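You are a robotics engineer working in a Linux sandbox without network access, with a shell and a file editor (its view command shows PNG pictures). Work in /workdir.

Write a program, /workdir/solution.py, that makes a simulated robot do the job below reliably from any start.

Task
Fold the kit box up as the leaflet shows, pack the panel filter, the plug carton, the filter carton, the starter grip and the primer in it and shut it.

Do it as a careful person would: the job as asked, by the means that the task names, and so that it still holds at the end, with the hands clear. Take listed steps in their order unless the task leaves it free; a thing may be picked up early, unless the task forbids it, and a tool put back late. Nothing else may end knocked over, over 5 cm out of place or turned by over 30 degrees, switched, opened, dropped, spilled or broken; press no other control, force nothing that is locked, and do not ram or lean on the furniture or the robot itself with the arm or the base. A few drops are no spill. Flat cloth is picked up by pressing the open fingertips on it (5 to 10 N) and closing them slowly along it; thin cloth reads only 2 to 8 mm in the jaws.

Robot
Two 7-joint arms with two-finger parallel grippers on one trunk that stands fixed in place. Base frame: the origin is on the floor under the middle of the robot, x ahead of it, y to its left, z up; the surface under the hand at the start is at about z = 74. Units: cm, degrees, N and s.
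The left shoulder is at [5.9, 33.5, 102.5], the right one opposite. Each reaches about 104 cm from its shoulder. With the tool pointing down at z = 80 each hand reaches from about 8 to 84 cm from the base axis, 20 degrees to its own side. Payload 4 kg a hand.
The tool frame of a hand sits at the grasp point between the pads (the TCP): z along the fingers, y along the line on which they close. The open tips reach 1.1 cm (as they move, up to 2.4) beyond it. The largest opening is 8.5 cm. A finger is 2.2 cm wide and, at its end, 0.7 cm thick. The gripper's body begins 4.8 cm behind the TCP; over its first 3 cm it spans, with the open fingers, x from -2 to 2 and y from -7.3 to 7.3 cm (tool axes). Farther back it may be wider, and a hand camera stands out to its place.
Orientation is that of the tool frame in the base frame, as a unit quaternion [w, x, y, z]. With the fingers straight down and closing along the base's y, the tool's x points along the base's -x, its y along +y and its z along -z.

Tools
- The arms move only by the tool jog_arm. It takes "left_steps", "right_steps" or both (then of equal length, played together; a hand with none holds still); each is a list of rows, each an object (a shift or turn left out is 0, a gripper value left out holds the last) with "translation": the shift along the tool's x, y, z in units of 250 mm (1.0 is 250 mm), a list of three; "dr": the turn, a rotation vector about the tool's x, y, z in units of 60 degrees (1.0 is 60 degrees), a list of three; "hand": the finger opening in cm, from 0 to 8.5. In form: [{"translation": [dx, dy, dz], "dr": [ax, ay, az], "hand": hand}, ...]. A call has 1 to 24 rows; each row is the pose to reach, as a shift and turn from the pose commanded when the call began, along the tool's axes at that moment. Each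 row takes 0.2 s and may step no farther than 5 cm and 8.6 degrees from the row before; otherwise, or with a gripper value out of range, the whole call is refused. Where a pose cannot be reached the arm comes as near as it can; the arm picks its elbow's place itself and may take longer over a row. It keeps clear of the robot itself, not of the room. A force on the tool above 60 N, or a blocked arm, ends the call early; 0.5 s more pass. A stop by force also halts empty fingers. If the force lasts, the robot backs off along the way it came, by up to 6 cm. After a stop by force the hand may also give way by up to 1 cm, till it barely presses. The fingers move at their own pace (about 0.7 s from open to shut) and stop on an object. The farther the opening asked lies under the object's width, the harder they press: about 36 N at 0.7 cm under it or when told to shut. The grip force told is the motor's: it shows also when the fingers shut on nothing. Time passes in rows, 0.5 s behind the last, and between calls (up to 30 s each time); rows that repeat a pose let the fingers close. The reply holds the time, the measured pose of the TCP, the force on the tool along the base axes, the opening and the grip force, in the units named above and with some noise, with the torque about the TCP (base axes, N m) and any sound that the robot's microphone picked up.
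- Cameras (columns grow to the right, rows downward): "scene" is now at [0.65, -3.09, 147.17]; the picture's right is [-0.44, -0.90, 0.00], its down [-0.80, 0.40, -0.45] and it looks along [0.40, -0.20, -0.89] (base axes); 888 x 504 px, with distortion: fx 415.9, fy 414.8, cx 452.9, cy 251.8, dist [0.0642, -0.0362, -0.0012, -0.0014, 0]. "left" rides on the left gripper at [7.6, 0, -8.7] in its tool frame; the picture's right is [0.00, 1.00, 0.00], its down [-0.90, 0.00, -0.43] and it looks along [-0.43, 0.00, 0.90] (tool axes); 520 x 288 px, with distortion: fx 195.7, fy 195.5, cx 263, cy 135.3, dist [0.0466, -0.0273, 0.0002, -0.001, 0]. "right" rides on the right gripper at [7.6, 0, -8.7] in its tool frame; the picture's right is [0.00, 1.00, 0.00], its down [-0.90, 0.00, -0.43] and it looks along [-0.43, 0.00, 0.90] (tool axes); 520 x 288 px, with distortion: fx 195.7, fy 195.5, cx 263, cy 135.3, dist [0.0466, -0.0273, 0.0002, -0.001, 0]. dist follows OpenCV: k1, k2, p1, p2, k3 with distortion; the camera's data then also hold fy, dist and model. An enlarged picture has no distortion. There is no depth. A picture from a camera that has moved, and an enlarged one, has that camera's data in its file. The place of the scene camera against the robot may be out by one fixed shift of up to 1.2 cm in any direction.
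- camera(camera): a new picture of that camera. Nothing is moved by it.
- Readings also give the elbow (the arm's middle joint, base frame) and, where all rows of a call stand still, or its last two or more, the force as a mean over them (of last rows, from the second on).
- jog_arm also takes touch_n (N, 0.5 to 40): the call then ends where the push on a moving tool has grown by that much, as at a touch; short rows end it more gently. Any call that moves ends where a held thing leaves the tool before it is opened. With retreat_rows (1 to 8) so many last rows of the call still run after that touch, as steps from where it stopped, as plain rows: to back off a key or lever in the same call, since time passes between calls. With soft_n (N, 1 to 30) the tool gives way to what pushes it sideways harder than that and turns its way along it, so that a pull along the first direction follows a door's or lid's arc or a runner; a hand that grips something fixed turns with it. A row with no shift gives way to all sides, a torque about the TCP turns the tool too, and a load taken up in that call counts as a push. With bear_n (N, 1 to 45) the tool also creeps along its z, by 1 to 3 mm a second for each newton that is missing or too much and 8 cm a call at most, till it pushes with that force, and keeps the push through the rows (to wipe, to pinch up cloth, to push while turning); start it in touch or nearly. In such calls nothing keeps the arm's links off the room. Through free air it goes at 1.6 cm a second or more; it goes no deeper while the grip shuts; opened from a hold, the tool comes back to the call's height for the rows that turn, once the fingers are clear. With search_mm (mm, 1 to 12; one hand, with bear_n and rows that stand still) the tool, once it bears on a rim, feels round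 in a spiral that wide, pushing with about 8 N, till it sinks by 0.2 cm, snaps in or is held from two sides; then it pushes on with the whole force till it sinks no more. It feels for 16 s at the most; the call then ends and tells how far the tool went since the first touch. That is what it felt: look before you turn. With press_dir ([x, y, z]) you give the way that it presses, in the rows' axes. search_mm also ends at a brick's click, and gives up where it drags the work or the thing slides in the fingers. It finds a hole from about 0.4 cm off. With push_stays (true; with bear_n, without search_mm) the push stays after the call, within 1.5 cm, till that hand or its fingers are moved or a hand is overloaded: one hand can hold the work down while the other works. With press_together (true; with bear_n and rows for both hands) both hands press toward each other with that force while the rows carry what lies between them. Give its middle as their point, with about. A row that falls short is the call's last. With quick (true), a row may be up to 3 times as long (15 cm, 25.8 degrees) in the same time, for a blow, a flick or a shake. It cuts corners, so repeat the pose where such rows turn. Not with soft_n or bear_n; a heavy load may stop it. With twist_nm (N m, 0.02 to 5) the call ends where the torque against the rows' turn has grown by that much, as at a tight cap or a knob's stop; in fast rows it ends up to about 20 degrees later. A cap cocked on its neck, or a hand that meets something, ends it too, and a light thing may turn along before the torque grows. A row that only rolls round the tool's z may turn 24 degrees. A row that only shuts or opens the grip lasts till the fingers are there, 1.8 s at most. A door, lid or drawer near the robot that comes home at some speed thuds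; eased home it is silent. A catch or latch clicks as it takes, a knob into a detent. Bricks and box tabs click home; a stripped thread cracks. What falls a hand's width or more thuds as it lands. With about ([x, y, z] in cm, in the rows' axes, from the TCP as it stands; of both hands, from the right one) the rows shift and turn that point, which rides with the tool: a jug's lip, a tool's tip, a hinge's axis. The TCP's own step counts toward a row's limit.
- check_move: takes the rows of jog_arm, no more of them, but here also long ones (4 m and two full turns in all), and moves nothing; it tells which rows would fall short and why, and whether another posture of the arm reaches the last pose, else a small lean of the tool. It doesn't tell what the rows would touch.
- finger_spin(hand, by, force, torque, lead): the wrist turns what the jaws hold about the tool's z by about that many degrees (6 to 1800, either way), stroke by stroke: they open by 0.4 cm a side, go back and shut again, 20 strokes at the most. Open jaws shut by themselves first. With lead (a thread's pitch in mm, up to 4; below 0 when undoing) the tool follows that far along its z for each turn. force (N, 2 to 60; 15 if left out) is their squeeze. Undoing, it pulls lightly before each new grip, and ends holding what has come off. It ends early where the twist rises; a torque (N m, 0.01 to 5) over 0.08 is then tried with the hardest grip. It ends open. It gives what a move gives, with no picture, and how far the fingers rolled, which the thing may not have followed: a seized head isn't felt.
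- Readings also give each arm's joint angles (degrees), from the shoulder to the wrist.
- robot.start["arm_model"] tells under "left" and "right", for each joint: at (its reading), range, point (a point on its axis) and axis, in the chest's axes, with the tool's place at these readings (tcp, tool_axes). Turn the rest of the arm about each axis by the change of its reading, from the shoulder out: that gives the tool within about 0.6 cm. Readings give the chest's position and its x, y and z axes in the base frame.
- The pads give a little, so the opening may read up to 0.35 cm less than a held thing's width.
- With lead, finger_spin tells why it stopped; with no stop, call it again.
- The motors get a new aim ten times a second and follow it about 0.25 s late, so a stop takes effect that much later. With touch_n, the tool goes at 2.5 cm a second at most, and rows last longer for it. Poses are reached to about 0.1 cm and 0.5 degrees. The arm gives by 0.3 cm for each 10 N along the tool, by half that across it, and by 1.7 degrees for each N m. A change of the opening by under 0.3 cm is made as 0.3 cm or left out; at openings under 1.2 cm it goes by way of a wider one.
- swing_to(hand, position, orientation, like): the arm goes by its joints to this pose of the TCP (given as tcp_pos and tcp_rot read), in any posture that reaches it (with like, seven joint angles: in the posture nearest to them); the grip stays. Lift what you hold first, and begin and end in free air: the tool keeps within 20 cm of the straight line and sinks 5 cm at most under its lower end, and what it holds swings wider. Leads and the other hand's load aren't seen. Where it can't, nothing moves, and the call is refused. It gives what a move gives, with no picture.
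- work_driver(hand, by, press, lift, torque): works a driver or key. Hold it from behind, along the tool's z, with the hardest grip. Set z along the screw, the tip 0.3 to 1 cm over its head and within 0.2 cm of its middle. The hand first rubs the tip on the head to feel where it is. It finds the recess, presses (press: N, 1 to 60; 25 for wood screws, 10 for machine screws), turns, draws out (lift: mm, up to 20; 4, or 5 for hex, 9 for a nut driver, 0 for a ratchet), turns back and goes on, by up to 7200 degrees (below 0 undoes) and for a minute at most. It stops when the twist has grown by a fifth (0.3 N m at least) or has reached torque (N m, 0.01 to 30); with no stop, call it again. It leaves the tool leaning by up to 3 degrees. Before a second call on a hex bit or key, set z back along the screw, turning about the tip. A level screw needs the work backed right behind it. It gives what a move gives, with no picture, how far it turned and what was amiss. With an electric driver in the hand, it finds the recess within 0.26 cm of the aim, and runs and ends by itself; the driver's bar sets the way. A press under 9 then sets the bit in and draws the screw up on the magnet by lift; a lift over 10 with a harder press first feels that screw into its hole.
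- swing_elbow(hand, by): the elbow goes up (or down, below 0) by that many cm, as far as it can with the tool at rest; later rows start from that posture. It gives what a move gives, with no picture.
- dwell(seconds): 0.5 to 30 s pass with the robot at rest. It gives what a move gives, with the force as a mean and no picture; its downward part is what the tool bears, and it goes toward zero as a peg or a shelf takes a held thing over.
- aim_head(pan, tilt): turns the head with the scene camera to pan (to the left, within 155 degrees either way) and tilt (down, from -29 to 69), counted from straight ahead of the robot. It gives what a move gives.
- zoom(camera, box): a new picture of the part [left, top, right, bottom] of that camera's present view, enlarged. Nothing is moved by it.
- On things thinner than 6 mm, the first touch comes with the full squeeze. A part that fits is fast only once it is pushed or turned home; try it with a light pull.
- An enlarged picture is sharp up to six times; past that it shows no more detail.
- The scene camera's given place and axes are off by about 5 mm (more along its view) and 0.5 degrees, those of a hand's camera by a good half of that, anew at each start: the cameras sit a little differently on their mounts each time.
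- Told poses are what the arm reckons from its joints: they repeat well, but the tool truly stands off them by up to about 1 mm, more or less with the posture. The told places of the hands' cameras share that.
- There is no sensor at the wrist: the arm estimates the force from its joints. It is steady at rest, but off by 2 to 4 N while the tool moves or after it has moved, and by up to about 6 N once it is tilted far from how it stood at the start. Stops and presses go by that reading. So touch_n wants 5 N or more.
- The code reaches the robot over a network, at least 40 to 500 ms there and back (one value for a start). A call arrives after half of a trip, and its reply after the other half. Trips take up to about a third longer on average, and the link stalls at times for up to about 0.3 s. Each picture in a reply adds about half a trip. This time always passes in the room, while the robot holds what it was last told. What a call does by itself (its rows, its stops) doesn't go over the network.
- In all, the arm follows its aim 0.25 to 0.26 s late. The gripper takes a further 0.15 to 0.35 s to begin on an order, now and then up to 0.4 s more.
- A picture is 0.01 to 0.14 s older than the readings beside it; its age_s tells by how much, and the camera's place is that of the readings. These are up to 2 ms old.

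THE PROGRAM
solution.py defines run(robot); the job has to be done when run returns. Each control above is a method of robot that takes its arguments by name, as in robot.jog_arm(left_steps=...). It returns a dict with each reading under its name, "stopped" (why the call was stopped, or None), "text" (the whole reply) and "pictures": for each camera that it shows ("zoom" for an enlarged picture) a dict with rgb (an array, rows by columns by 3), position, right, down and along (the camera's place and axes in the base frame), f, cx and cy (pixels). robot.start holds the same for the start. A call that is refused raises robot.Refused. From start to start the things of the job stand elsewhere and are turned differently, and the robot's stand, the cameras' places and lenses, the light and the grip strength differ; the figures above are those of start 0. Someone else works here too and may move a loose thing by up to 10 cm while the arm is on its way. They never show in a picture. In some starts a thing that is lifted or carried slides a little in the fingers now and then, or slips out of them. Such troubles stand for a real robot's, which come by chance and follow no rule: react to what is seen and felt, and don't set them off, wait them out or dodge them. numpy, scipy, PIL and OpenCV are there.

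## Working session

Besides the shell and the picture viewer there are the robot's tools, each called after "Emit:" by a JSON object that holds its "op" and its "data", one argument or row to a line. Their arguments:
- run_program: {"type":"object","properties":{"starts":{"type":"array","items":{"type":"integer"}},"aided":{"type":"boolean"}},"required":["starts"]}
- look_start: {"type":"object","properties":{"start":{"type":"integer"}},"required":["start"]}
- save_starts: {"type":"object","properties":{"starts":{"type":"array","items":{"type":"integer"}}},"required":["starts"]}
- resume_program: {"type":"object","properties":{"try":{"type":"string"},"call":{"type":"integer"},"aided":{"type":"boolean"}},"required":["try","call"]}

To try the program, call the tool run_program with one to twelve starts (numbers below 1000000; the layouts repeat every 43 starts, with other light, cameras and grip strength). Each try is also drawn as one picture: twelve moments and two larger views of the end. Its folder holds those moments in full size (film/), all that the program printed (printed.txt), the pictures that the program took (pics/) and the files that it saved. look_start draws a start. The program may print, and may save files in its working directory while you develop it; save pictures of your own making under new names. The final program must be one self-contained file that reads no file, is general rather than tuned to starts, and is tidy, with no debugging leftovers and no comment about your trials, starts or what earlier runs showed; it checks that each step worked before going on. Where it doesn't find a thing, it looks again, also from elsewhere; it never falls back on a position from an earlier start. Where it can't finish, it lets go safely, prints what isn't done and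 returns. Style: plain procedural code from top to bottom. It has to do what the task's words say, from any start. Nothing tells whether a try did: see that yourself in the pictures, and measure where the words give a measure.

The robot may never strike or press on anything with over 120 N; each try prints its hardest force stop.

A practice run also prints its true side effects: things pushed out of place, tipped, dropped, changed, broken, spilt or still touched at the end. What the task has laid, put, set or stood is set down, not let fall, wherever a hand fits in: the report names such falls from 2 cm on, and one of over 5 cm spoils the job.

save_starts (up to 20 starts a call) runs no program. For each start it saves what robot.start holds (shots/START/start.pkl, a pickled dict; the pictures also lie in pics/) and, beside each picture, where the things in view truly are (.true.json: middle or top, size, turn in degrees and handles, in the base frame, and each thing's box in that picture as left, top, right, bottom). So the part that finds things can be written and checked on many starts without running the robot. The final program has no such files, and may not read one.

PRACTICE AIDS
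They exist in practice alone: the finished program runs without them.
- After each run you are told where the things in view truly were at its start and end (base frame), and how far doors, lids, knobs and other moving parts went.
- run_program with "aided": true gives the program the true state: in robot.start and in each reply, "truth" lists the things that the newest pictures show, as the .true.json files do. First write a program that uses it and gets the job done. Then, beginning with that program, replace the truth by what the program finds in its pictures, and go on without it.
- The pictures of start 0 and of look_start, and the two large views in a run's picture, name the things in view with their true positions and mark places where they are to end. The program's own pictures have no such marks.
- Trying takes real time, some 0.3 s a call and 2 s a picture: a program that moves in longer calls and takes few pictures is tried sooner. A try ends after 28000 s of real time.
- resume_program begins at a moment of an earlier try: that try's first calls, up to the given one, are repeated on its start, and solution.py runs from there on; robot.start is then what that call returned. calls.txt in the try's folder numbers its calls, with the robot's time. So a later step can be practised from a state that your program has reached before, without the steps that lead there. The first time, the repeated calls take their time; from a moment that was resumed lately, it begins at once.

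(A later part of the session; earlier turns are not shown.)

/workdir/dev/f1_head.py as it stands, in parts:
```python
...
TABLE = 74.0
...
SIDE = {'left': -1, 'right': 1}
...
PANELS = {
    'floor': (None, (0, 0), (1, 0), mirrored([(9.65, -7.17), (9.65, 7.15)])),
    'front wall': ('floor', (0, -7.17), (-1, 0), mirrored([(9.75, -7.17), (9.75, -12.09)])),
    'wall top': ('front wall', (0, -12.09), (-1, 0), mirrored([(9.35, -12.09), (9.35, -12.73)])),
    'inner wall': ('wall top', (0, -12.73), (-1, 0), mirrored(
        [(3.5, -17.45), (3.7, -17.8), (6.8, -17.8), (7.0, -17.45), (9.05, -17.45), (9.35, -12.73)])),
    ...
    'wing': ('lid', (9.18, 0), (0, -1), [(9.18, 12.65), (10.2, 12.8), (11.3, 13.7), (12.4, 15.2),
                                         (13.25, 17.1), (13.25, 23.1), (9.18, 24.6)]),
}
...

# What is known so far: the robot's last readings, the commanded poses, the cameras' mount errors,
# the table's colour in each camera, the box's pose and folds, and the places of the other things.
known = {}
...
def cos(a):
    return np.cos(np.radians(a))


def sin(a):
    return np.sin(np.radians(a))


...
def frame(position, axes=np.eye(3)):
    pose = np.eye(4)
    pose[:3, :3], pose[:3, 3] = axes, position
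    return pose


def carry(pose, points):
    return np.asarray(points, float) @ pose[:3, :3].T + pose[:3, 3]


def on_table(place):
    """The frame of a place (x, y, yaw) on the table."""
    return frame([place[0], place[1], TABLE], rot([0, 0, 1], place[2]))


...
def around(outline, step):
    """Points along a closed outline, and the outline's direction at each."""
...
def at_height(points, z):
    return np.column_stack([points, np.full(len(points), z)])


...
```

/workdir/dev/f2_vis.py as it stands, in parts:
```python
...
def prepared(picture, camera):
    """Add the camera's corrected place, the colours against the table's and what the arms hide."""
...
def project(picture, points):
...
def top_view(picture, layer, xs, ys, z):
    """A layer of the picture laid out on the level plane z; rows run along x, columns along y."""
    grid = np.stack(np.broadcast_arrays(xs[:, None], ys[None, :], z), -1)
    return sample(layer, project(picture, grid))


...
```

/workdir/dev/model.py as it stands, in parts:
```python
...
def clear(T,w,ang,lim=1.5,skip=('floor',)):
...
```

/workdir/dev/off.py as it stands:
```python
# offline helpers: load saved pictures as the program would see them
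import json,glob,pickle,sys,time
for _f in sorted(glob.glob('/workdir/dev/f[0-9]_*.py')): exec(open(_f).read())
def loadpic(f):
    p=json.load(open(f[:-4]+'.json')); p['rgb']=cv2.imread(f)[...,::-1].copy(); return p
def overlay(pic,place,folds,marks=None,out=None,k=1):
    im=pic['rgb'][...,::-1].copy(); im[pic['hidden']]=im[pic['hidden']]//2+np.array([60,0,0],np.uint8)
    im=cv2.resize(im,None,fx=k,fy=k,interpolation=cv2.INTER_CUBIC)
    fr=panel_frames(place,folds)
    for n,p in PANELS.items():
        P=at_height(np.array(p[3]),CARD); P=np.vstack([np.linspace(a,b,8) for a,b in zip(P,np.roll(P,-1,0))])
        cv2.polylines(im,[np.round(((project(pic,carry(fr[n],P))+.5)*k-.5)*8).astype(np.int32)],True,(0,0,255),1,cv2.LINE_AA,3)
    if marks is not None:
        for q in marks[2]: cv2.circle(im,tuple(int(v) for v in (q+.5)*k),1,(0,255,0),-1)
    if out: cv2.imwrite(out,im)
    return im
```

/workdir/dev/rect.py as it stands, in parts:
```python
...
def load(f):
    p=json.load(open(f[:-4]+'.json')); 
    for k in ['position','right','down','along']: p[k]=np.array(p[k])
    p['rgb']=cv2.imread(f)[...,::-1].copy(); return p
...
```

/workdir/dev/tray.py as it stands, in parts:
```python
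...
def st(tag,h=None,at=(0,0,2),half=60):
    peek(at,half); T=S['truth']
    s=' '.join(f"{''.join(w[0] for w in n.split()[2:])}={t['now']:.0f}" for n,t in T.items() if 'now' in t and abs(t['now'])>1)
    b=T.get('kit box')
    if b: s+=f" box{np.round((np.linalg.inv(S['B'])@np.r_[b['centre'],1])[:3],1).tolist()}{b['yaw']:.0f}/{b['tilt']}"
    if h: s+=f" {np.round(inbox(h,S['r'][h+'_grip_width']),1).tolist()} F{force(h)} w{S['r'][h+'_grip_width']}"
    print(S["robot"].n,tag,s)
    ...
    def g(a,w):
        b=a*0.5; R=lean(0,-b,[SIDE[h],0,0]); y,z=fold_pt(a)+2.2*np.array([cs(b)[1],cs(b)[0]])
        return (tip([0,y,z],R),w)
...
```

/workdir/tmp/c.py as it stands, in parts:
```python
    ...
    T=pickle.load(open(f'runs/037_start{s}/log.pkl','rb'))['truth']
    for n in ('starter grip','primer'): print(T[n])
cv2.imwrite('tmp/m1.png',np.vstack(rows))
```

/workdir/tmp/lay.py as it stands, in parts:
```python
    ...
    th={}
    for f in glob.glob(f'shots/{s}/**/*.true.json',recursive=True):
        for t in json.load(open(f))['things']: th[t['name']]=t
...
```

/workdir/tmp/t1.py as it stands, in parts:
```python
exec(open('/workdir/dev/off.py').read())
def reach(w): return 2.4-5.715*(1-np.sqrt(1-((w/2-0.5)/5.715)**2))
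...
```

View /workdir/tmp/m1.png

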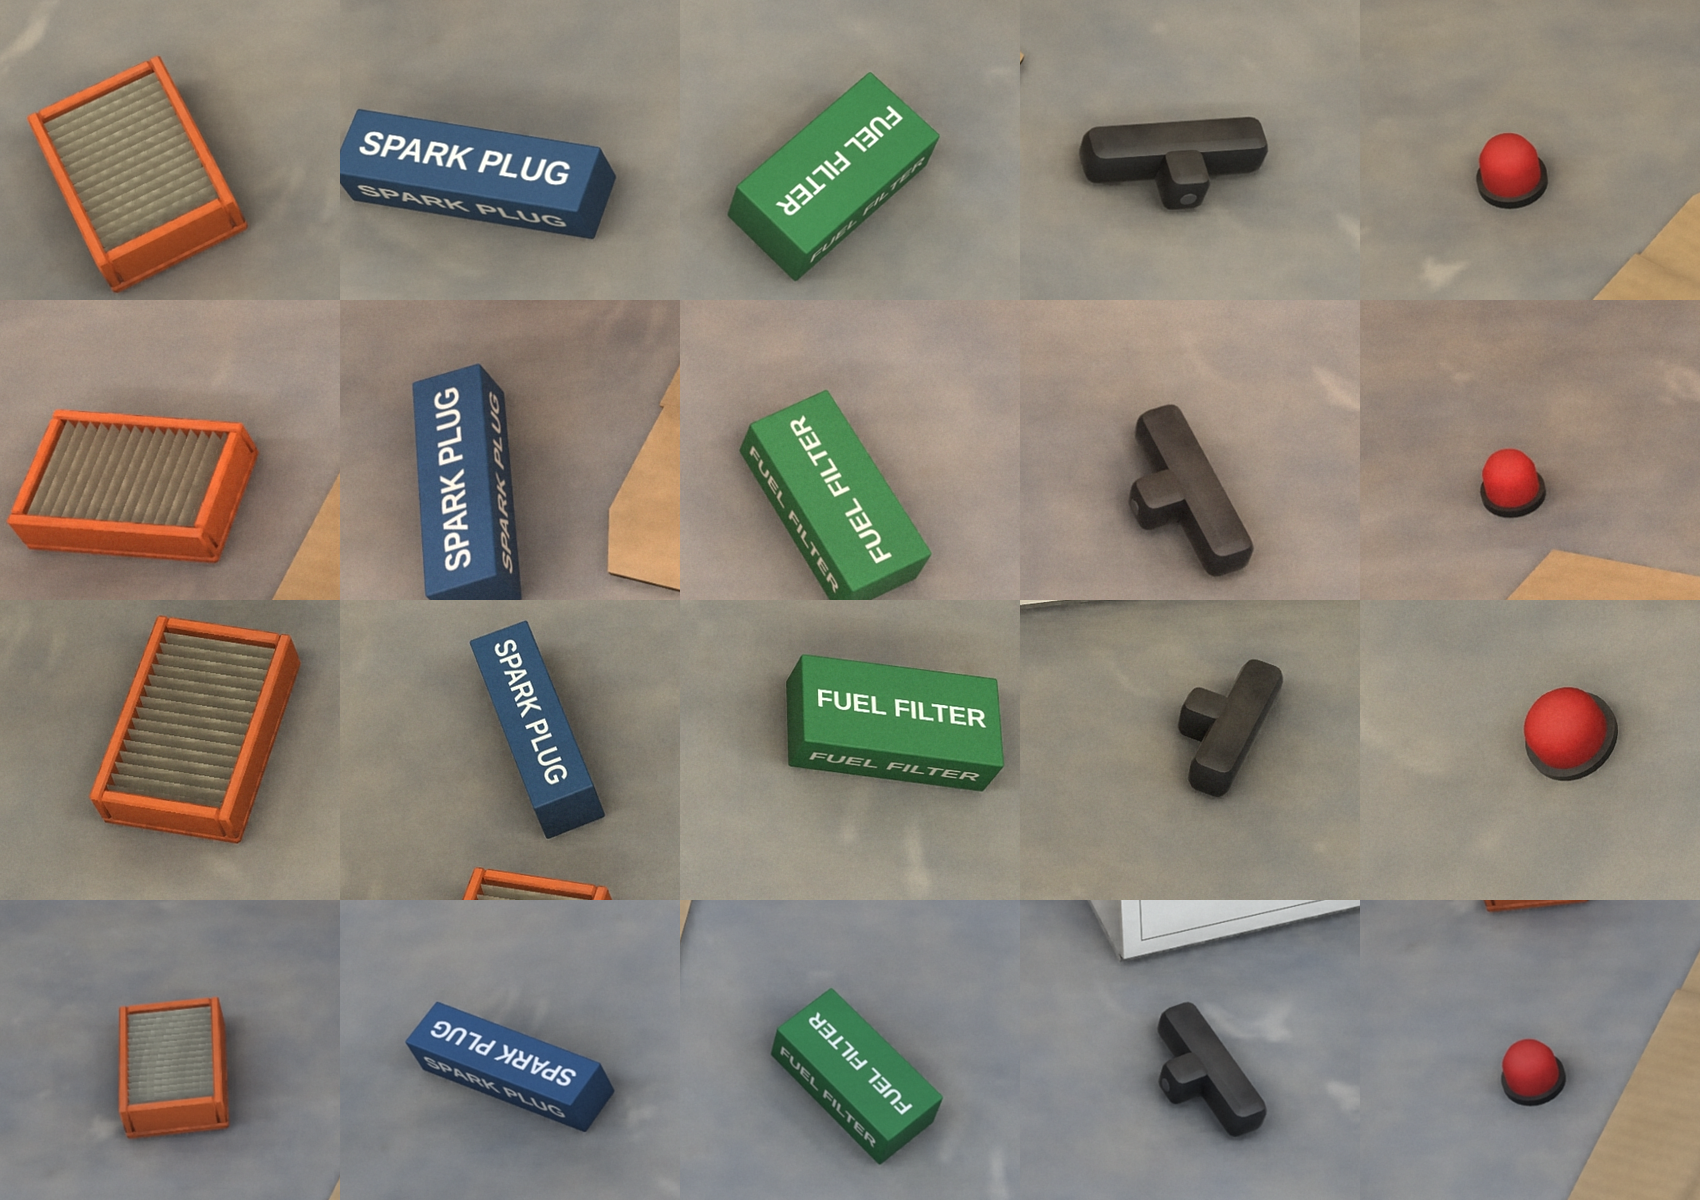

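```bash
cd /workdir; python - <<'E'
s=open('dev/f1_head.py').read()
s=s.replace("(13.25, 17.1), (13.25, 23.1), (9.18, 24.6)]","(13.3, 17.1), (13.3, 23.1), (9.18, 24.7)]")
s=s.replace('''# What is known so far''','''# Part: its length, width and height as it lies.
PARTS = {'plug carton': (8.0, 2.2, 2.2), 'starter grip': (6.8, 3.2, 1.8), 'panel filter': (7.0, 4.8, 2.0),
         'filter carton': (6.2, 3.0, 2.2), 'primer': (2.8, 2.8, 2.2)}

# What is known so far''')
open('dev/f1_head.py','w').write(s)
E
cat > dev/f3_parts.py <<'E'


# ---------------------------------------------------------------- finding the parts and the leaflet

def ray_hits(picture, pixels, z):
    """Where the rays through these pixels meet the level plane z."""
    lens = np.array([[picture['f'], 0, picture['cx']], [0, picture.get('fy', picture['f']), picture['cy']], [0, 0, 1]])
    dist = np.array(picture['dist'] if picture.get('dist') is not None else np.zeros(5), float)
    flat = cv2.undistortPoints(np.asarray(pixels, float).reshape(-1, 1, 2), lens, dist)[:, 0]
    rays = at_height(flat, 1) @ picture['axes'].T
    return picture['eye'] + rays * (z - picture['eye'][2]) / np.minimum(rays[:, 2:], -0.05)


def block(x0, x1, y0, y1, z0, z1, bevel=0.0):
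    corners = np.array([(x, y, z) for x in (x0, x1) for y in (y0, y1) for z in (z0, z1)])
    inward = bevel * np.sign(corners.mean(0) - corners)
    return np.vstack([corners + inward * keep for keep in 1 - np.eye(3)])


def part_pieces(name):
    """The coloured shape of a part, as convex pieces about the middle of its foot."""
    length, width, height = PARTS[name]
    if name == 'primer':
        return [np.array([(r * cos(a), r * sin(a), z) for a in range(0, 360, 20)
                          for r, z in ((1.15, 0.3), (1.15, 1.05), (1.0, 1.6), (0.6, 2.02), (0, 2.15))])]
    if name == 'starter grip':
        return [block(-3.4, 3.4, -0.2, 1.6, 0, height, 0.3), block(-0.75, 0.75, -1.6, 0, 0.1, height - 0.1, 0.3)]
    return [block(-length / 2, length / 2, -width / 2, width / 2, 0, height)]


def part_colour(picture, name):
    warmth, green, light = picture['warmth'], picture['green'], picture['light']
    return {'plug carton': (warmth < -0.4) & (green < 0.2),
            'filter carton': (green > 0.3) & (warmth < 0.3),
            'panel filter': (warmth > 0.8) & (green > -0.2 * warmth),
            'primer': (warmth > 0.5) & (green < -0.27 * warmth),
            'starter grip': (light < -0.42) & (np.abs(warmth) < 0.3) & (np.abs(green) < 0.2)}[name]


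def fit_part(picture, name, contour, z):
    """The place that gives a part this outline in the picture, and how well the two overlap."""
    pieces = part_pieces(name)
    corners = np.vstack(pieces)
    directions = np.array([(cos(a), sin(a)) for a in range(0, 360, 10)]).T
    extents = (contour @ directions).max(0)

    def seen(points, place):
        return project(picture, carry(on_table(place), points) + [0, 0, z])

    def errors(values):
        return np.append((seen(corners, values) @ directions).max(0) + values[3] - extents, values[3])

    spots = ray_hits(picture, contour, TABLE + z + PARTS[name][2] / 2)[:, :2]
    fits = [least_squares(errors, [*spots.mean(0), yaw, 0], x_scale=[1, 1, 10, 1], max_nfev=15)
            for yaw in range(0, {'primer': 1, 'starter grip': 360}.get(name, 180), 45)]
    place = min(fits, key=lambda fit: fit.cost).x[:3]
    blob, model = np.zeros((2, *picture['light'].shape), np.uint8)
    cv2.fillPoly(blob, [contour if name == 'starter grip' else cv2.convexHull(contour)], 1)
    for piece in pieces:
        cv2.fillPoly(model, [cv2.convexHull(np.round(seen(piece, place)).astype(np.int32))], 1)
    return place, (blob & model).sum() / (blob | model).sum()


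def find_part(picture, name, z=0.0):
    """The place (x, y, yaw) of a part that lies z above the table in full view, or None."""
    mask = (part_colour(picture, name) & ~picture['hidden']).astype(np.uint8)
    if name in ('starter grip', 'primer'):
        mask = cv2.morphologyEx(mask, cv2.MORPH_OPEN, np.ones((3, 3)))
    mask = cv2.morphologyEx(mask, cv2.MORPH_CLOSE, np.ones((5, 5)))
    blind = cv2.dilate(picture['hidden'].astype(np.uint8), np.ones((3, 3)), borderValue=1)
    length, width, height = PARTS[name]
    best = (None, 0.72)
    for contour in cv2.findContours(mask, cv2.RETR_EXTERNAL, cv2.CHAIN_APPROX_NONE)[0]:
        contour = contour[:, 0]
        if len(contour) < 16 or blind[contour[:, 1], contour[:, 0]].mean() > 0.05:
            continue
        spots = ray_hits(picture, contour, TABLE + z + height / 2)[:, :2]
        area = cv2.contourArea(cv2.convexHull(spots.astype(np.float32)))
        if 0.3 < area / (length * width) < 3.5 and 15 < spots[:, 0].mean() < 100 and abs(spots[:, 1].mean()) < 70:
            best = max(best, fit_part(picture, name, contour, z), key=lambda fit: fit[1])
    return best[0]


def find_leaflet(picture):
    """Points round the part of the table that the standing leaflet covers or hides."""
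    xs, ys = np.arange(30, 110, 0.5), np.arange(-65, 65, 0.5)
    white = (picture['light'] > 0.25) & (np.abs(picture['warmth']) < 0.25) & ~picture['hidden']
    mask = (top_view(picture, white, xs, ys, TABLE) > 0.5).astype(np.uint8)
    mask = cv2.morphologyEx(cv2.morphologyEx(mask, cv2.MORPH_CLOSE, np.ones((3, 3))), cv2.MORPH_OPEN, np.ones((3, 3)))
    hulls = [cv2.convexHull(c) for c in cv2.findContours(mask, cv2.RETR_EXTERNAL, cv2.CHAIN_APPROX_NONE)[0]]
    hulls = [hull[:, 0] for hull in hulls if cv2.contourArea(hull) > 600]
    return np.vstack([around(np.column_stack([xs[hull[:, 1]], ys[hull[:, 0]]]), 1)[0] for hull in hulls]
                     + [np.array([[200.0, 0]])])
E
cat >> dev/off.py <<'E'
def reach(w): return 2.4-5.715*(1-np.sqrt(1-((w/2-0.5)/5.715)**2))
def fresh(): known.clear(); known.update(mounts={c:np.zeros(6) for c in ('scene','left','right')},greys={})
def measured(h):
    q=known['reading'][h+'_tcp_rot']; return frame(known['reading'][h+'_tcp_pos'],Rotation.from_quat([*q[1:],q[0]]).as_matrix())
def fake(p,cam):
    known['reading']=r={h+k:v for h,s in SIDE.items() for k,v in (('_elbow',[10,-60*s,130]),('_grip_width',8.5),('_tcp_pos',[35,-53*s,100]),('_tcp_rot',[0,0,1,0]))}
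    if cam!='scene':
        A=np.array([p['right'],p['down'],p['along']]).T; C=np.array([[0,1,0],[-.903,0,-.43],[-.43,0,.903]]).T; R=A@C.T
        q=Rotation.from_matrix(R).as_quat(); r[cam+'_tcp_pos']=np.array(p['position'])-R@[7.6,0,-8.7]; r[cam+'_tcp_rot']=[q[3],*q[:3]]
    return prepared(p,cam)
E
cat > tmp/t2.py <<'E'
exec(open('/workdir/dev/off.py').read())
tiles=[]
for s in range(20):
    fresh(); st=pickle.load(open(f'shots/{s}/start.pkl','rb')); known['reading']=st
    T={t['name']:t for f in glob.glob(f'shots/{s}/**/*.true.json',recursive=True) for t in (lambda j:j if isinstance(j,list) else j['things'])(json.load(open(f)))}
    out=f'{s:2d}'
    for cam in ('scene','left','right'):
        p=prepared(st['pictures'][cam],cam); out+=' |'
        for n in PARTS:
            pl=find_part(p,n)
            if pl is None: out+=' -'; continue
            if n not in T: out+=f' {n[:2]}?{pl.round(0)}'; continue
            m=360 if n=='starter grip' else 180
            out+=f" {n[:2]}{np.linalg.norm(pl[:2]-T[n]['centre'][:2]):.1f}"+('' if n=='primer' else f"/{(pl[2]-T[n]['yaw']+m/2)%m-m/2:.0f}")
        if cam=='scene':
            L=find_leaflet(p); b=T['kit box']; B=on_table([*b['centre'][:2],b['yaw']]); Lb=carry(np.linalg.inv(B),at_height(L,74))[:,:2]
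            im=np.full((300,350,3),255,np.uint8); px=lambda P: np.round(np.column_stack([175-P[:,1]*2.5,300-(P[:,0]-10)*3])).astype(np.int32)*1
            px=lambda P: np.round(np.column_stack([175-P[:,1]*3,300-(P[:,0]-10)*3])).astype(np.int32)
            for pan in PANELS.values(): cv2.polylines(im,[px(carry(B,at_height(pan[3],0)))],True,(0,100,200))
            for q in px(L): cv2.circle(im,tuple(map(int,q)),1,(0,0,0),-1)
            for n in PARTS:
                if n in T: cv2.fillPoly(im,[cv2.convexHull(px(carry(on_table([*T[n]['centre'][:2],T[n]['yaw']]),np.vstack(part_pieces(n)))))],(200,0,0))
            cv2.putText(im,str(s),(4,290),0,.7,(0,0,255),2); cv2.rectangle(im,(0,0),(349,299),(99,99,99)); tiles.append(im)
    print(out)
cv2.imwrite('tmp/m1.png',np.vstack([np.hstack(tiles[i:i+5]) for i in range(0,20,5)]))
E
ls shots/3 shots/3/*; head -c 300 shots/3/pics/*scene.true.json; python tmp/t2.py
```

```text
shots/3/start.pkl

shots/3:
pics
start.pkl

shots/3/pics:
000_left.json
000_left.png
000_left.true.json
000_right.json
000_right.png
000_right.true.json
000_scene.json
000_scene.png
000_scene.true.json
{"time_s": 0.0, "things": [{"name": "kit box", "centre": [53.9, 1.5, 74.1], "size": [19.3, 14.3, 0.3], "yaw": -122.0, "tilt": 0, "foot_top_z": [74.0, 74.3], "box": [420, 206, 532, 296]}, {"name": "panel filter", "centre": [48.1, 30.2, 75.0], "size": [7.0, 4.8, 2.0], "yaw": 32.0, "tilt": 0, "foot_top 0 | pl2.2/0 st2.5/-1 - fi2.1/-1 pr2.1 | pl0.4/0 - - fi0.3/0 pr0.2 | - - - fi0.3/-1 -
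 1 | - st1.3/0 - fi1.1/0 pr1.1 | pl0.4/-1 - - - pr0.4 | pl0.3/-1 - pa0.3/2 fi0.2/0 pr0.3
 2 | pl0.5/-0 st0.4/0 - - pr0.4 | - - - fi0.2/3 pr0.4 | pl0.5/-1 st0.6/-1 - - -
 3 | pl1.2/0 st1.1/-1 - fi1.0/-1 pr1.1 | - - - - - | - st0.2/-1 - - pr0.7
 4 | pl1.5/-1 st1.9/-0 - fi1.6/-2 pr1.9 | - - - - - | - st0.3/-1 - - -
 5 | pl1.5/0 st1.4/0 - fi1.3/0 pr1.6 | pl0.3/-0 - - - - | pl0.3/-2 st0.6/-0 pa0.4/-1 fi0.6/-1 pr0.3
 6 | pl0.8/-1 st1.0/-1 - fi0.9/1 pr1.0 | pl0.2/0 - pa0.3/0 - pr0.3 | - st0.5/-2 - fi0.6/2 -
 7 | pl1.5/1 st2.0/-0 - fi2.3/-0 pr1.6 | - - - - pr0.3 | pl0.7/-0 - - fi0.5/-1 pr0.7
 8 | pl1.1/-1 st1.0/0 - fi1.0/0 pr1.4 | - - - - pr0.4 | - st0.7/-1 - - pr0.7
 9 | pl1.7/2 st1.4/1 - fi1.4/-1 pr1.7 | - - - - pr0.4 | - - - fi0.4/-0 -
10 | pl0.9/0 st1.1/-0 - fi1.2/2 pr1.1 | - - - - pr0.4 | - - - - pr0.1
11 | pl0.5/0 - - fi0.7/1 pr0.5 | - - - - pr0.2 | pl0.4/1 st0.2/-1 - fi0.2/0 pr0.1
12 | pl1.4/-1 st1.8/2 - fi1.8/-0 pr1.3 | pl0.2/0 st0.4/-1 - - - | pl0.8/0 st0.3/-0 - - -
13 | pl1.0/-0 st1.1/-0 pa1.1/-0 fi1.3/2 pr1.1 | - - - - pr0.4 | - - - fi0.2/1 pr0.7
14 | pl1.7/-1 st2.6/1 - fi2.1/1 pr1.4 | pl0.3/-0 - - - - | pl0.1/1 st1.0/-1 - - -
15 | pl2.0/-1 st1.7/-1 - fi1.8/0 pr2.4 | - - - - pr0.2 | - st0.5/0 - - pr0.1
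16 | pl0.8/1 st1.4/-0 - fi1.4/-2 pr1.1 | pl0.3/-0 st0.3/2 - fi0.6/1 pr0.3 | - st0.1/0 - - pr0.2
17 | - st1.2/1 - fi0.8/-0 pr1.6 | pl0.5/-0 - - - pr0.5 | - st0.6/0 - fi0.3/1 pr0.7
18 | pl0.6/0 st1.4/0 - fi1.0/-0 pr0.8 | pl0.4/-0 - - - pr0.2 | - st0.5/2 - - pr0.8
19 | pl0.6/0 st1.0/-0 - fi1.1/-2 pr0.8 | - st0.2/-0 - - pr0.1 | - st0.3/1 - - -
```

```bash
cd /workdir; cat > tmp/t3.py <<'E'
exec(open('/workdir/dev/off.py').read())
for s in (0,1,3,5,7,10,12,13,16,18):
    fresh(); st=pickle.load(open(f'shots/{s}/start.pkl','rb')); known['reading']=st
    for cam in ('scene','right'):
        p=prepared(st['pictures'][cam],cam); o=f'{s} {cam}'
        for t in json.load(open(f'shots/{s}/pics/000_{cam}.true.json'))['things']:
            if t['name'] in ('panel filter','primer'):
                l,tp,r,b=[max(0,v) for v in t['box']]; w=p['warmth'][tp:b,l:r]; g=p['green'][tp:b,l:r]; m=w>0.8
                if m.sum()>10: o+=f" | {t['name'][:2]} w{np.percentile(w[m],[50,90]).round(2)} g/w{np.percentile(g[m]/w[m],[5,50,95]).round(2)}"
        print(o)
E
python tmp/t3.py
```

```text
0 scene | pa w[1.15 1.29] g/w[-0.11 -0.07 -0.04] | pr w[1.06 1.22] g/w[-0.49 -0.47 -0.45]
0 right | pa w[1.18 1.26] g/w[-0.11 -0.07 -0.05]
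1 scene | pa w[1.01 1.26] g/w[-0.12 -0.08 -0.03] | pr w[0.99 1.14] g/w[-0.5  -0.47 -0.42]
1 right | pa w[1.11 1.46] g/w[-0.13 -0.08 -0.03] | pr w[1.11 1.29] g/w[-0.49 -0.45 -0.41]
3 scene | pa w[1.15 1.35] g/w[-0.12 -0.07 -0.03] | pr w[1.05 1.17] g/w[-0.51 -0.47 -0.44]
3 right | pa w[1.29 1.45] g/w[-0.12 -0.05 -0.02] | pr w[1.09 1.23] g/w[-0.47 -0.45 -0.41]
5 scene | pa w[1.06 1.32] g/w[-0.12 -0.08 -0.04] | pr w[1.03 1.2 ] g/w[-0.49 -0.47 -0.46]
5 right | pa w[1.08 1.34] g/w[-0.12 -0.08 -0.04] | pr w[1.11 1.3 ] g/w[-0.5  -0.46 -0.44]
7 scene | pa w[1.07 1.23] g/w[-0.13 -0.08 -0.05] | pr w[1.07 1.21] g/w[-0.51 -0.45 -0.43]
7 right | pa w[1.1  1.21] g/w[-0.12 -0.08 -0.06] | pr w[1.07 1.17] g/w[-0.52 -0.48 -0.45]
10 scene | pa w[1.09 1.31] g/w[-0.13 -0.08 -0.05] | pr w[1.02 1.14] g/w[-0.5  -0.48 -0.46]
10 right | pa w[1.21 1.3 ] g/w[-0.14 -0.08 -0.06] | pr w[1.06 1.18] g/w[-0.51 -0.49 -0.46]
12 scene | pa w[1.05 1.28] g/w[-0.13 -0.08 -0.05] | pr w[1.05 1.18] g/w[-0.5  -0.47 -0.44]
12 right | pa w[1.12 1.32] g/w[-0.13 -0.07 -0.04]
13 scene | pa w[0.93 1.25] g/w[-0.12 -0.09 -0.05] | pr w[1.05 1.19] g/w[-0.51 -0.47 -0.44]
13 right | pa w[1.21 1.44] g/w[-0.14 -0.08 -0.04] | pr w[1.08 1.26] g/w[-0.49 -0.48 -0.46]
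16 scene | pa w[0.91 1.  ] g/w[-0.14 -0.11 -0.09] | pr w[1.   1.14] g/w[-0.5  -0.49 -0.45]
16 right | pr w[1.1  1.28] g/w[-0.52 -0.49 -0.43]
18 scene | pa w[1.05 1.2 ] g/w[-0.13 -0.1  -0.07] | pr w[1.   1.12] g/w[-0.51 -0.48 -0.46]
18 right | pa w[1.21 1.4 ] g/w[-0.14 -0.08 -0.04] | pr w[1.12 1.29] g/w[-0.49 -0.47 -0.45]
```

View /workdir/tmp/m1.png

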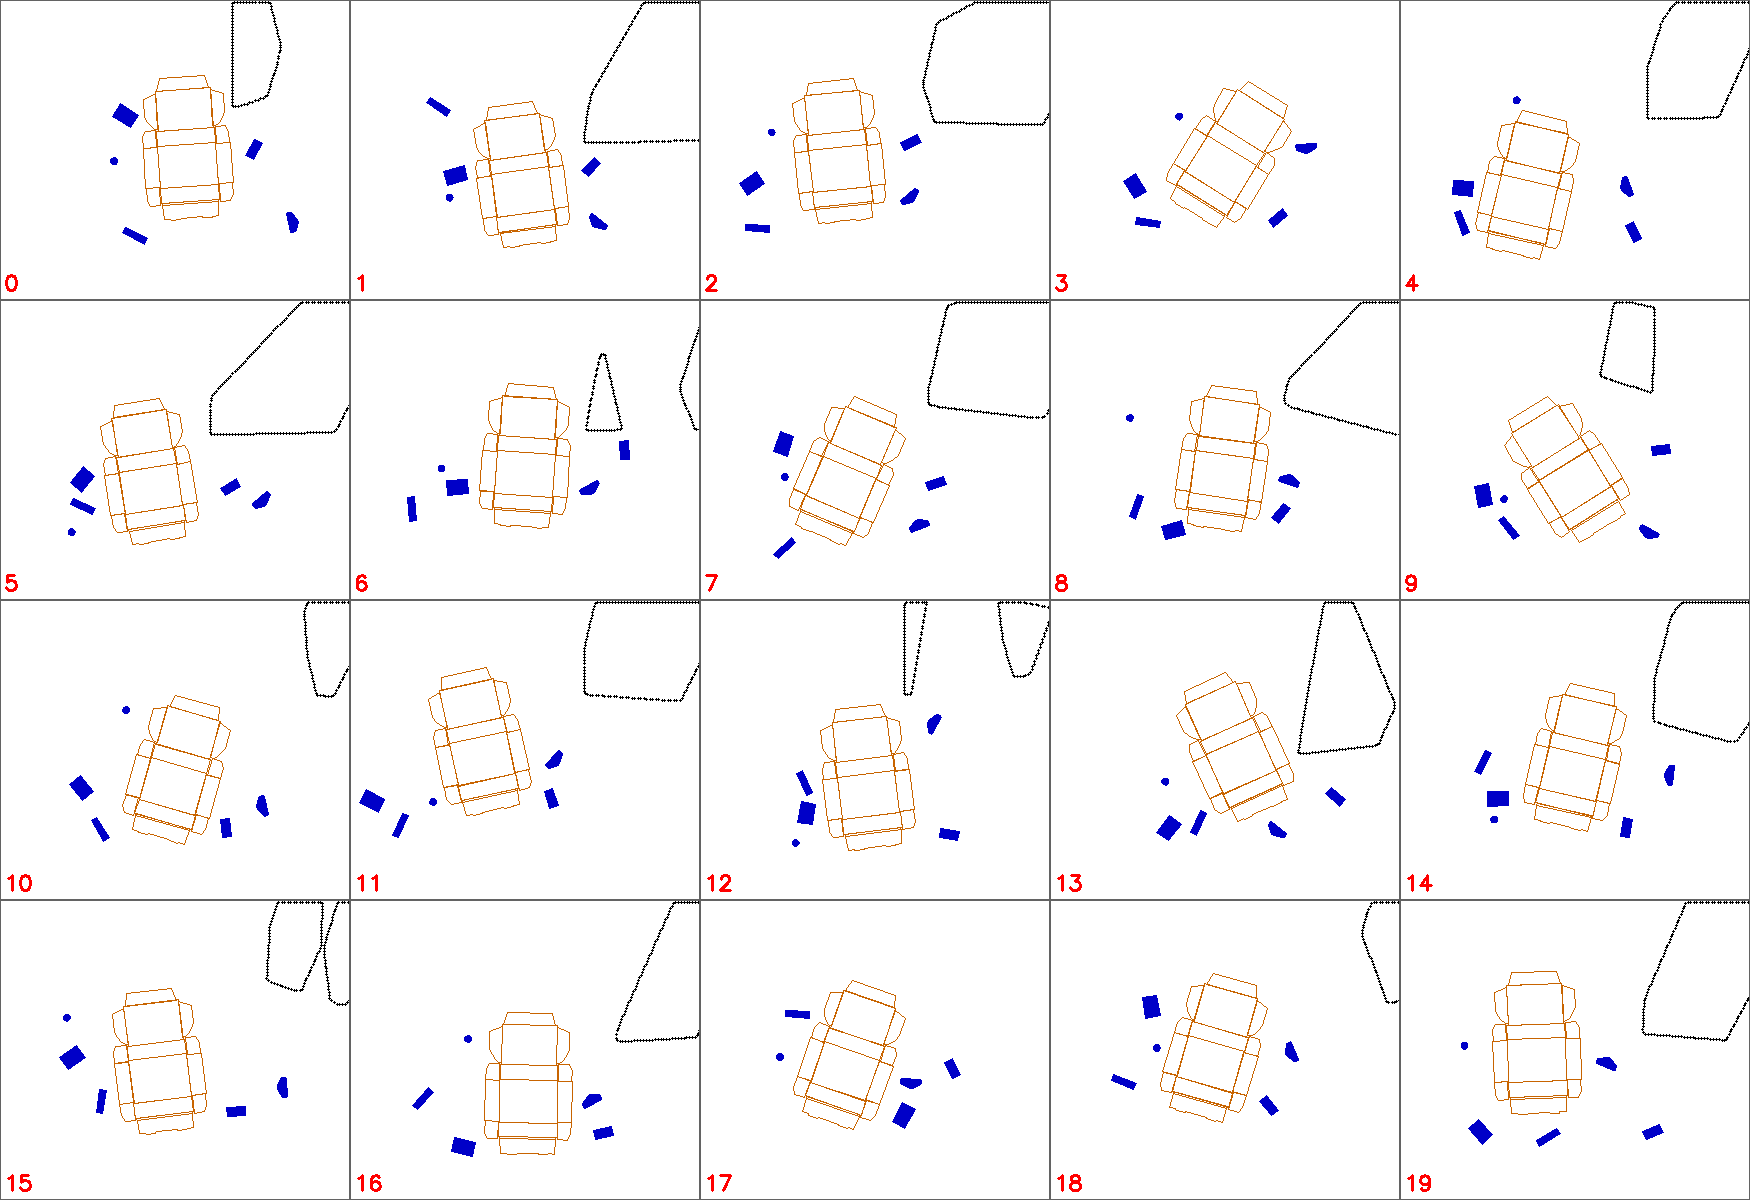

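```bash
cd /workdir; sed -i "s/'panel filter': (warmth > 0.8) \& (green > -0.2 \* warmth)/'panel filter': (warmth > 0.62) \& (green > -0.2 * warmth) \& (green < 0)/" dev/f3_parts.py; python tmp/t2.py | cut -d'|' -f1,2 | awk '{printf "%s %s; ", $1, $5}'; cat > tmp/t3.py <<'E'
exec(open('/workdir/dev/off.py').read())
fresh(); known['mounts']['scene']=np.array([0.87,-0.56,0.56,-0.02,0,0.07]); p=fake(loadpic('runs/037_start3/pics/003_scene.png'),'scene')
A,B,C=ray_hits(p,[(517.5,169),(670,139),(495,121)],74); print(A,B,C,np.linalg.norm(A-B),np.linalg.norm(A-C))
for q,P in (((510,29),(A+C)/2),((684,7),(A+C)/2+B-A)):
    zs=np.arange(74,110,.1); d=np.linalg.norm(project(p,np.column_stack([0*zs+P[0],0*zs+P[1],zs]))-q,axis=1); print(zs[d.argmin()]-74,d.min())
ims=[]
for s in (0,6,8,13):
    st=pickle.load(open(f'shots/{s}/start.pkl','rb')); ims.append(st['pictures']['scene']['rgb'][...,::-1])
cv2.imwrite('tmp/m1.png',np.vstack([np.hstack(ims[:2]),np.hstack(ims[2:])]))
E
python tmp/t3.py
```

```text
0 pa2.1/1; 1 pa1.2/-1; 2 pa0.6/-2; 3 -; 4 -; 5 pa1.7/2; 6 pa1.0/-1; 7 pa1.7/0; 8 pa1.1/-1; 9 -; 10 -; 11 -; 12 pa1.2/0; 13 pa1.0/-0; 14 pa1.6/0; 15 pa2.3/1; 16 pa1.0/1; 17 -; 18 -; 19 -; [ 80.59359619 -17.0435568   74.        ] [ 91.3622174  -57.95640826  74.        ] [ 99.36830038 -12.42814319  74.        ] 42.306318875073735 19.3336897792326
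29.299999999998334 11.069640268343168
26.799999999998477 17.439089599136658
```

View /workdir/tmp/m1.png

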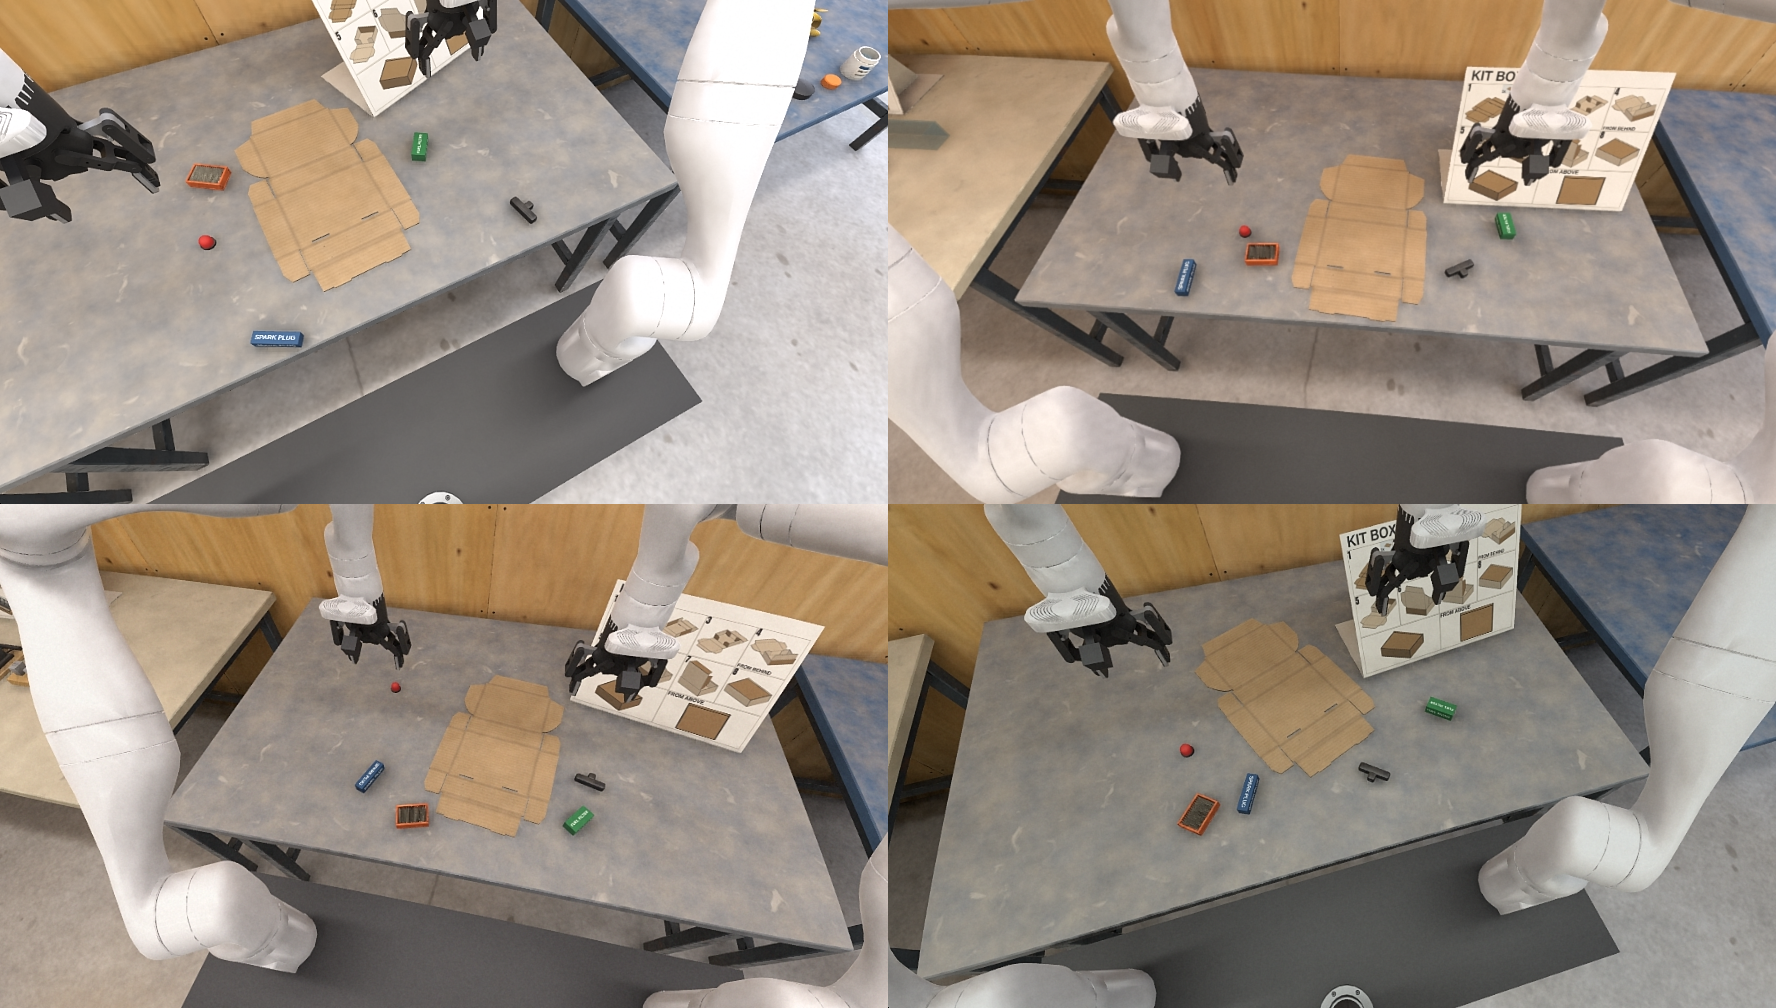

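```bash
cd /workdir
grep -h TXT runs/*/printed.txt | sed 's/[0-9.-]\+/N/g' | cut -c1-230 | sort | uniq -c | sort -rn | head -14; grep -v TXT runs/022_start6/printed.txt | cut -c1-200; cat > tmp/t3.py <<'E'
exec(open('/workdir/dev/off.py').read())
for s in range(20):
    fresh(); st=pickle.load(open(f'shots/{s}/start.pkl','rb')); known['reading']=st
    p=prepared(st['pictures']['scene'],'scene'); xs=np.arange(15,46,0.25); o=f'{s}'
    for ys in (np.arange(-30,-5,1.),np.arange(5,30,1.)):
        L=np.median(top_view(p,p['light'],xs,ys,74),1); d=L[3:]-L[:-3]; i=np.where(d>0.12)[0]
        o+=f" {xs[i.max()+1] if len(i) else None}/{d.max():.2f}"
    print(o,end='; ')
E
python tmp/t3.py
```

```text
     18    TXT stops so far: N, the hardest at N N
     14    TXT N times; it has an f, cx and cy of its own
      4    TXT right hand out of reach, approached as far as the arm can: row N (row N: joint N at its end (N is at the shoulder); short by N cm and N degrees)
      2    TXT left hand out of reach, approached as far as the arm can: row N (row N: the arm would meet the other arm; short by N cm and N degrees)
      2    TXT left hand out of reach, approached as far as the arm can: row N (row N: joint N at its end (N is at the shoulder); short by N cm and N degrees)
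      1    TXT stops so far: N, the hardest at N N / stopped in row N (right hand): the force on the tool passed its limit at N N (the readings are from after the stop); the commanded pose is now the measured one
      1    TXT stops so far: N, the hardest at N N / stopped in row N (left hand): the force on the tool passed its limit at N N (the readings are from after the stop); the commanded pose is now the measured one
      1    TXT stopped in row N (right hand): the held thing left the tool; the commanded pose is now the measured one
      1    TXT stopped in row N (left hand): the force on the tool passed its limit at N N (the readings are from after the stop); the commanded pose is now the measured one
      1    TXT right hand out of reach, approached as far as the arm can: row N (row N: the arm would meet the robot's body; short by N cm and N degrees)
      1    TXT left hand out of reach, approached as far as the arm can: row N (row N: joint N, N at its end (N is at the shoulder); short by N cm and N degrees)
      1    TXT heard: click, click
115 above wt=44 iw=124 fw=90 lfe=90 rfe=90 ls=87 rs=87 lbe=82 rbe=82 box[-0.0, 0.1, 0.2]-93/0 [-6.0, -7.0, 6.8] F[-1.1, 1.2, 0.1] w0.0
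117 press wt=53 iw=122 fw=90 lfe=90 rfe=90 ls=88 rs=88 lbe=82 rbe=82 box[-0.0, 0.1, 0.1]-93/0 [-6.0, -6.9, 6.1] F[-2.7, -1.8, 8.7] w0.0
 t=213 | l [-5.95, -6.87, 6.08] F[-2.7, -1.8, 8.7] w0.0 e0.48/0.1 | r [-0.16, -6.68, 2.91] F[0.8, -1.1, 9.2] w1.06 e0.76/0.4
119 press wt=61 iw=117 fw=90 lfe=90 rfe=90 ls=88 rs=88 lbe=82 rbe=82 box[0.0, 0.0, 0.2]-94/0 [-6.0, -6.8, 6.0] F[-2.6, -0.7, 3.3] w0.0
 t=216 | l [-5.97, -6.78, 6.04] F[-2.6, -0.7, 3.3] w0.0 e0.00/0.0 | r [0.04, -6.74, 2.24] F[-0.7, -0.2, -1.9] w0.99 e0.16/0.3
121 press wt=83 iw=98 fw=90 lfe=90 rfe=90 ls=89 rs=89 lbe=82 rbe=82 box[-0.0, 0.1, 0.1]-94/0 [-6.0, -6.6, 5.8] F[-6.9, -10.2, 36.8] w0.0
 t=219 | l [-5.96, -6.61, 5.78] F[-6.9, -10.2, 36.8] w0.0 e1.59/0.4 | r [0.04, -6.75, 2.19] F[-0.9, 1.5, -3.8] w0.95 e0.15/0.2
123 press wt=90 iw=90 fw=90 lfe=90 rfe=90 ls=89 rs=89 lbe=82 rbe=82 box[-0.0, 0.1, 0.1]-94/0 [-6.0, -6.6, 5.7] F[-8.6, -14.1, 49.2] w0.0
 t=221 | l [-5.97, -6.59, 5.69] F[-8.6, -14.1, 49.2] w0.0 e2.10/0.6 | r [0.05, -6.73, 2.19] F[-1.2, 2.4, -3.8] w0.95 e0.17/0.3
125 press wt=92 iw=88 fw=90 lfe=90 rfe=90 ls=90 rs=90 lbe=82 rbe=82 box[-0.0, 0.1, 0.2]-94/0 [-6.1, -6.4, 5.7] F[-4.4, -0.3, 5.3] w0.0
 t=223 | l [-6.1, -6.4, 5.74] F[-4.4, -0.3, 5.3] w0.0 e0.00/0.0 | r [-0.0, -6.72, 2.18] F[-0.9, -1.6, -1.2] w0.99 e0.17/0.2
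0 28.0/0.62 28.25/0.63; 1 27.25/0.68 27.25/0.65; 2 28.25/0.71 28.25/0.70; 3 27.75/0.73 27.75/0.67; 4 21.75/0.46 22.0/0.46; 5 22.25/0.49 22.0/0.49; 6 32.5/0.73 32.75/0.64; 7 25.0/0.51 24.75/0.56; 8 23.0/0.48 23.25/0.53; 9 22.25/0.53 22.0/0.51; 10 23.5/0.51 23.5/0.53; 11 28.75/0.76 28.5/0.73; 12 24.5/0.52 24.25/0.53; 13 17.75/0.99 18.0/1.04; 14 28.0/0.77 27.75/0.76; 15 33.75/0.72 34.0/0.66; 16 22.75/0.48 23.0/0.49; 17 28.0/0.69 28.25/0.63; 18 32.5/0.67 32.75/0.61; 19 23.5/0.50 23.25/0.49; 
```

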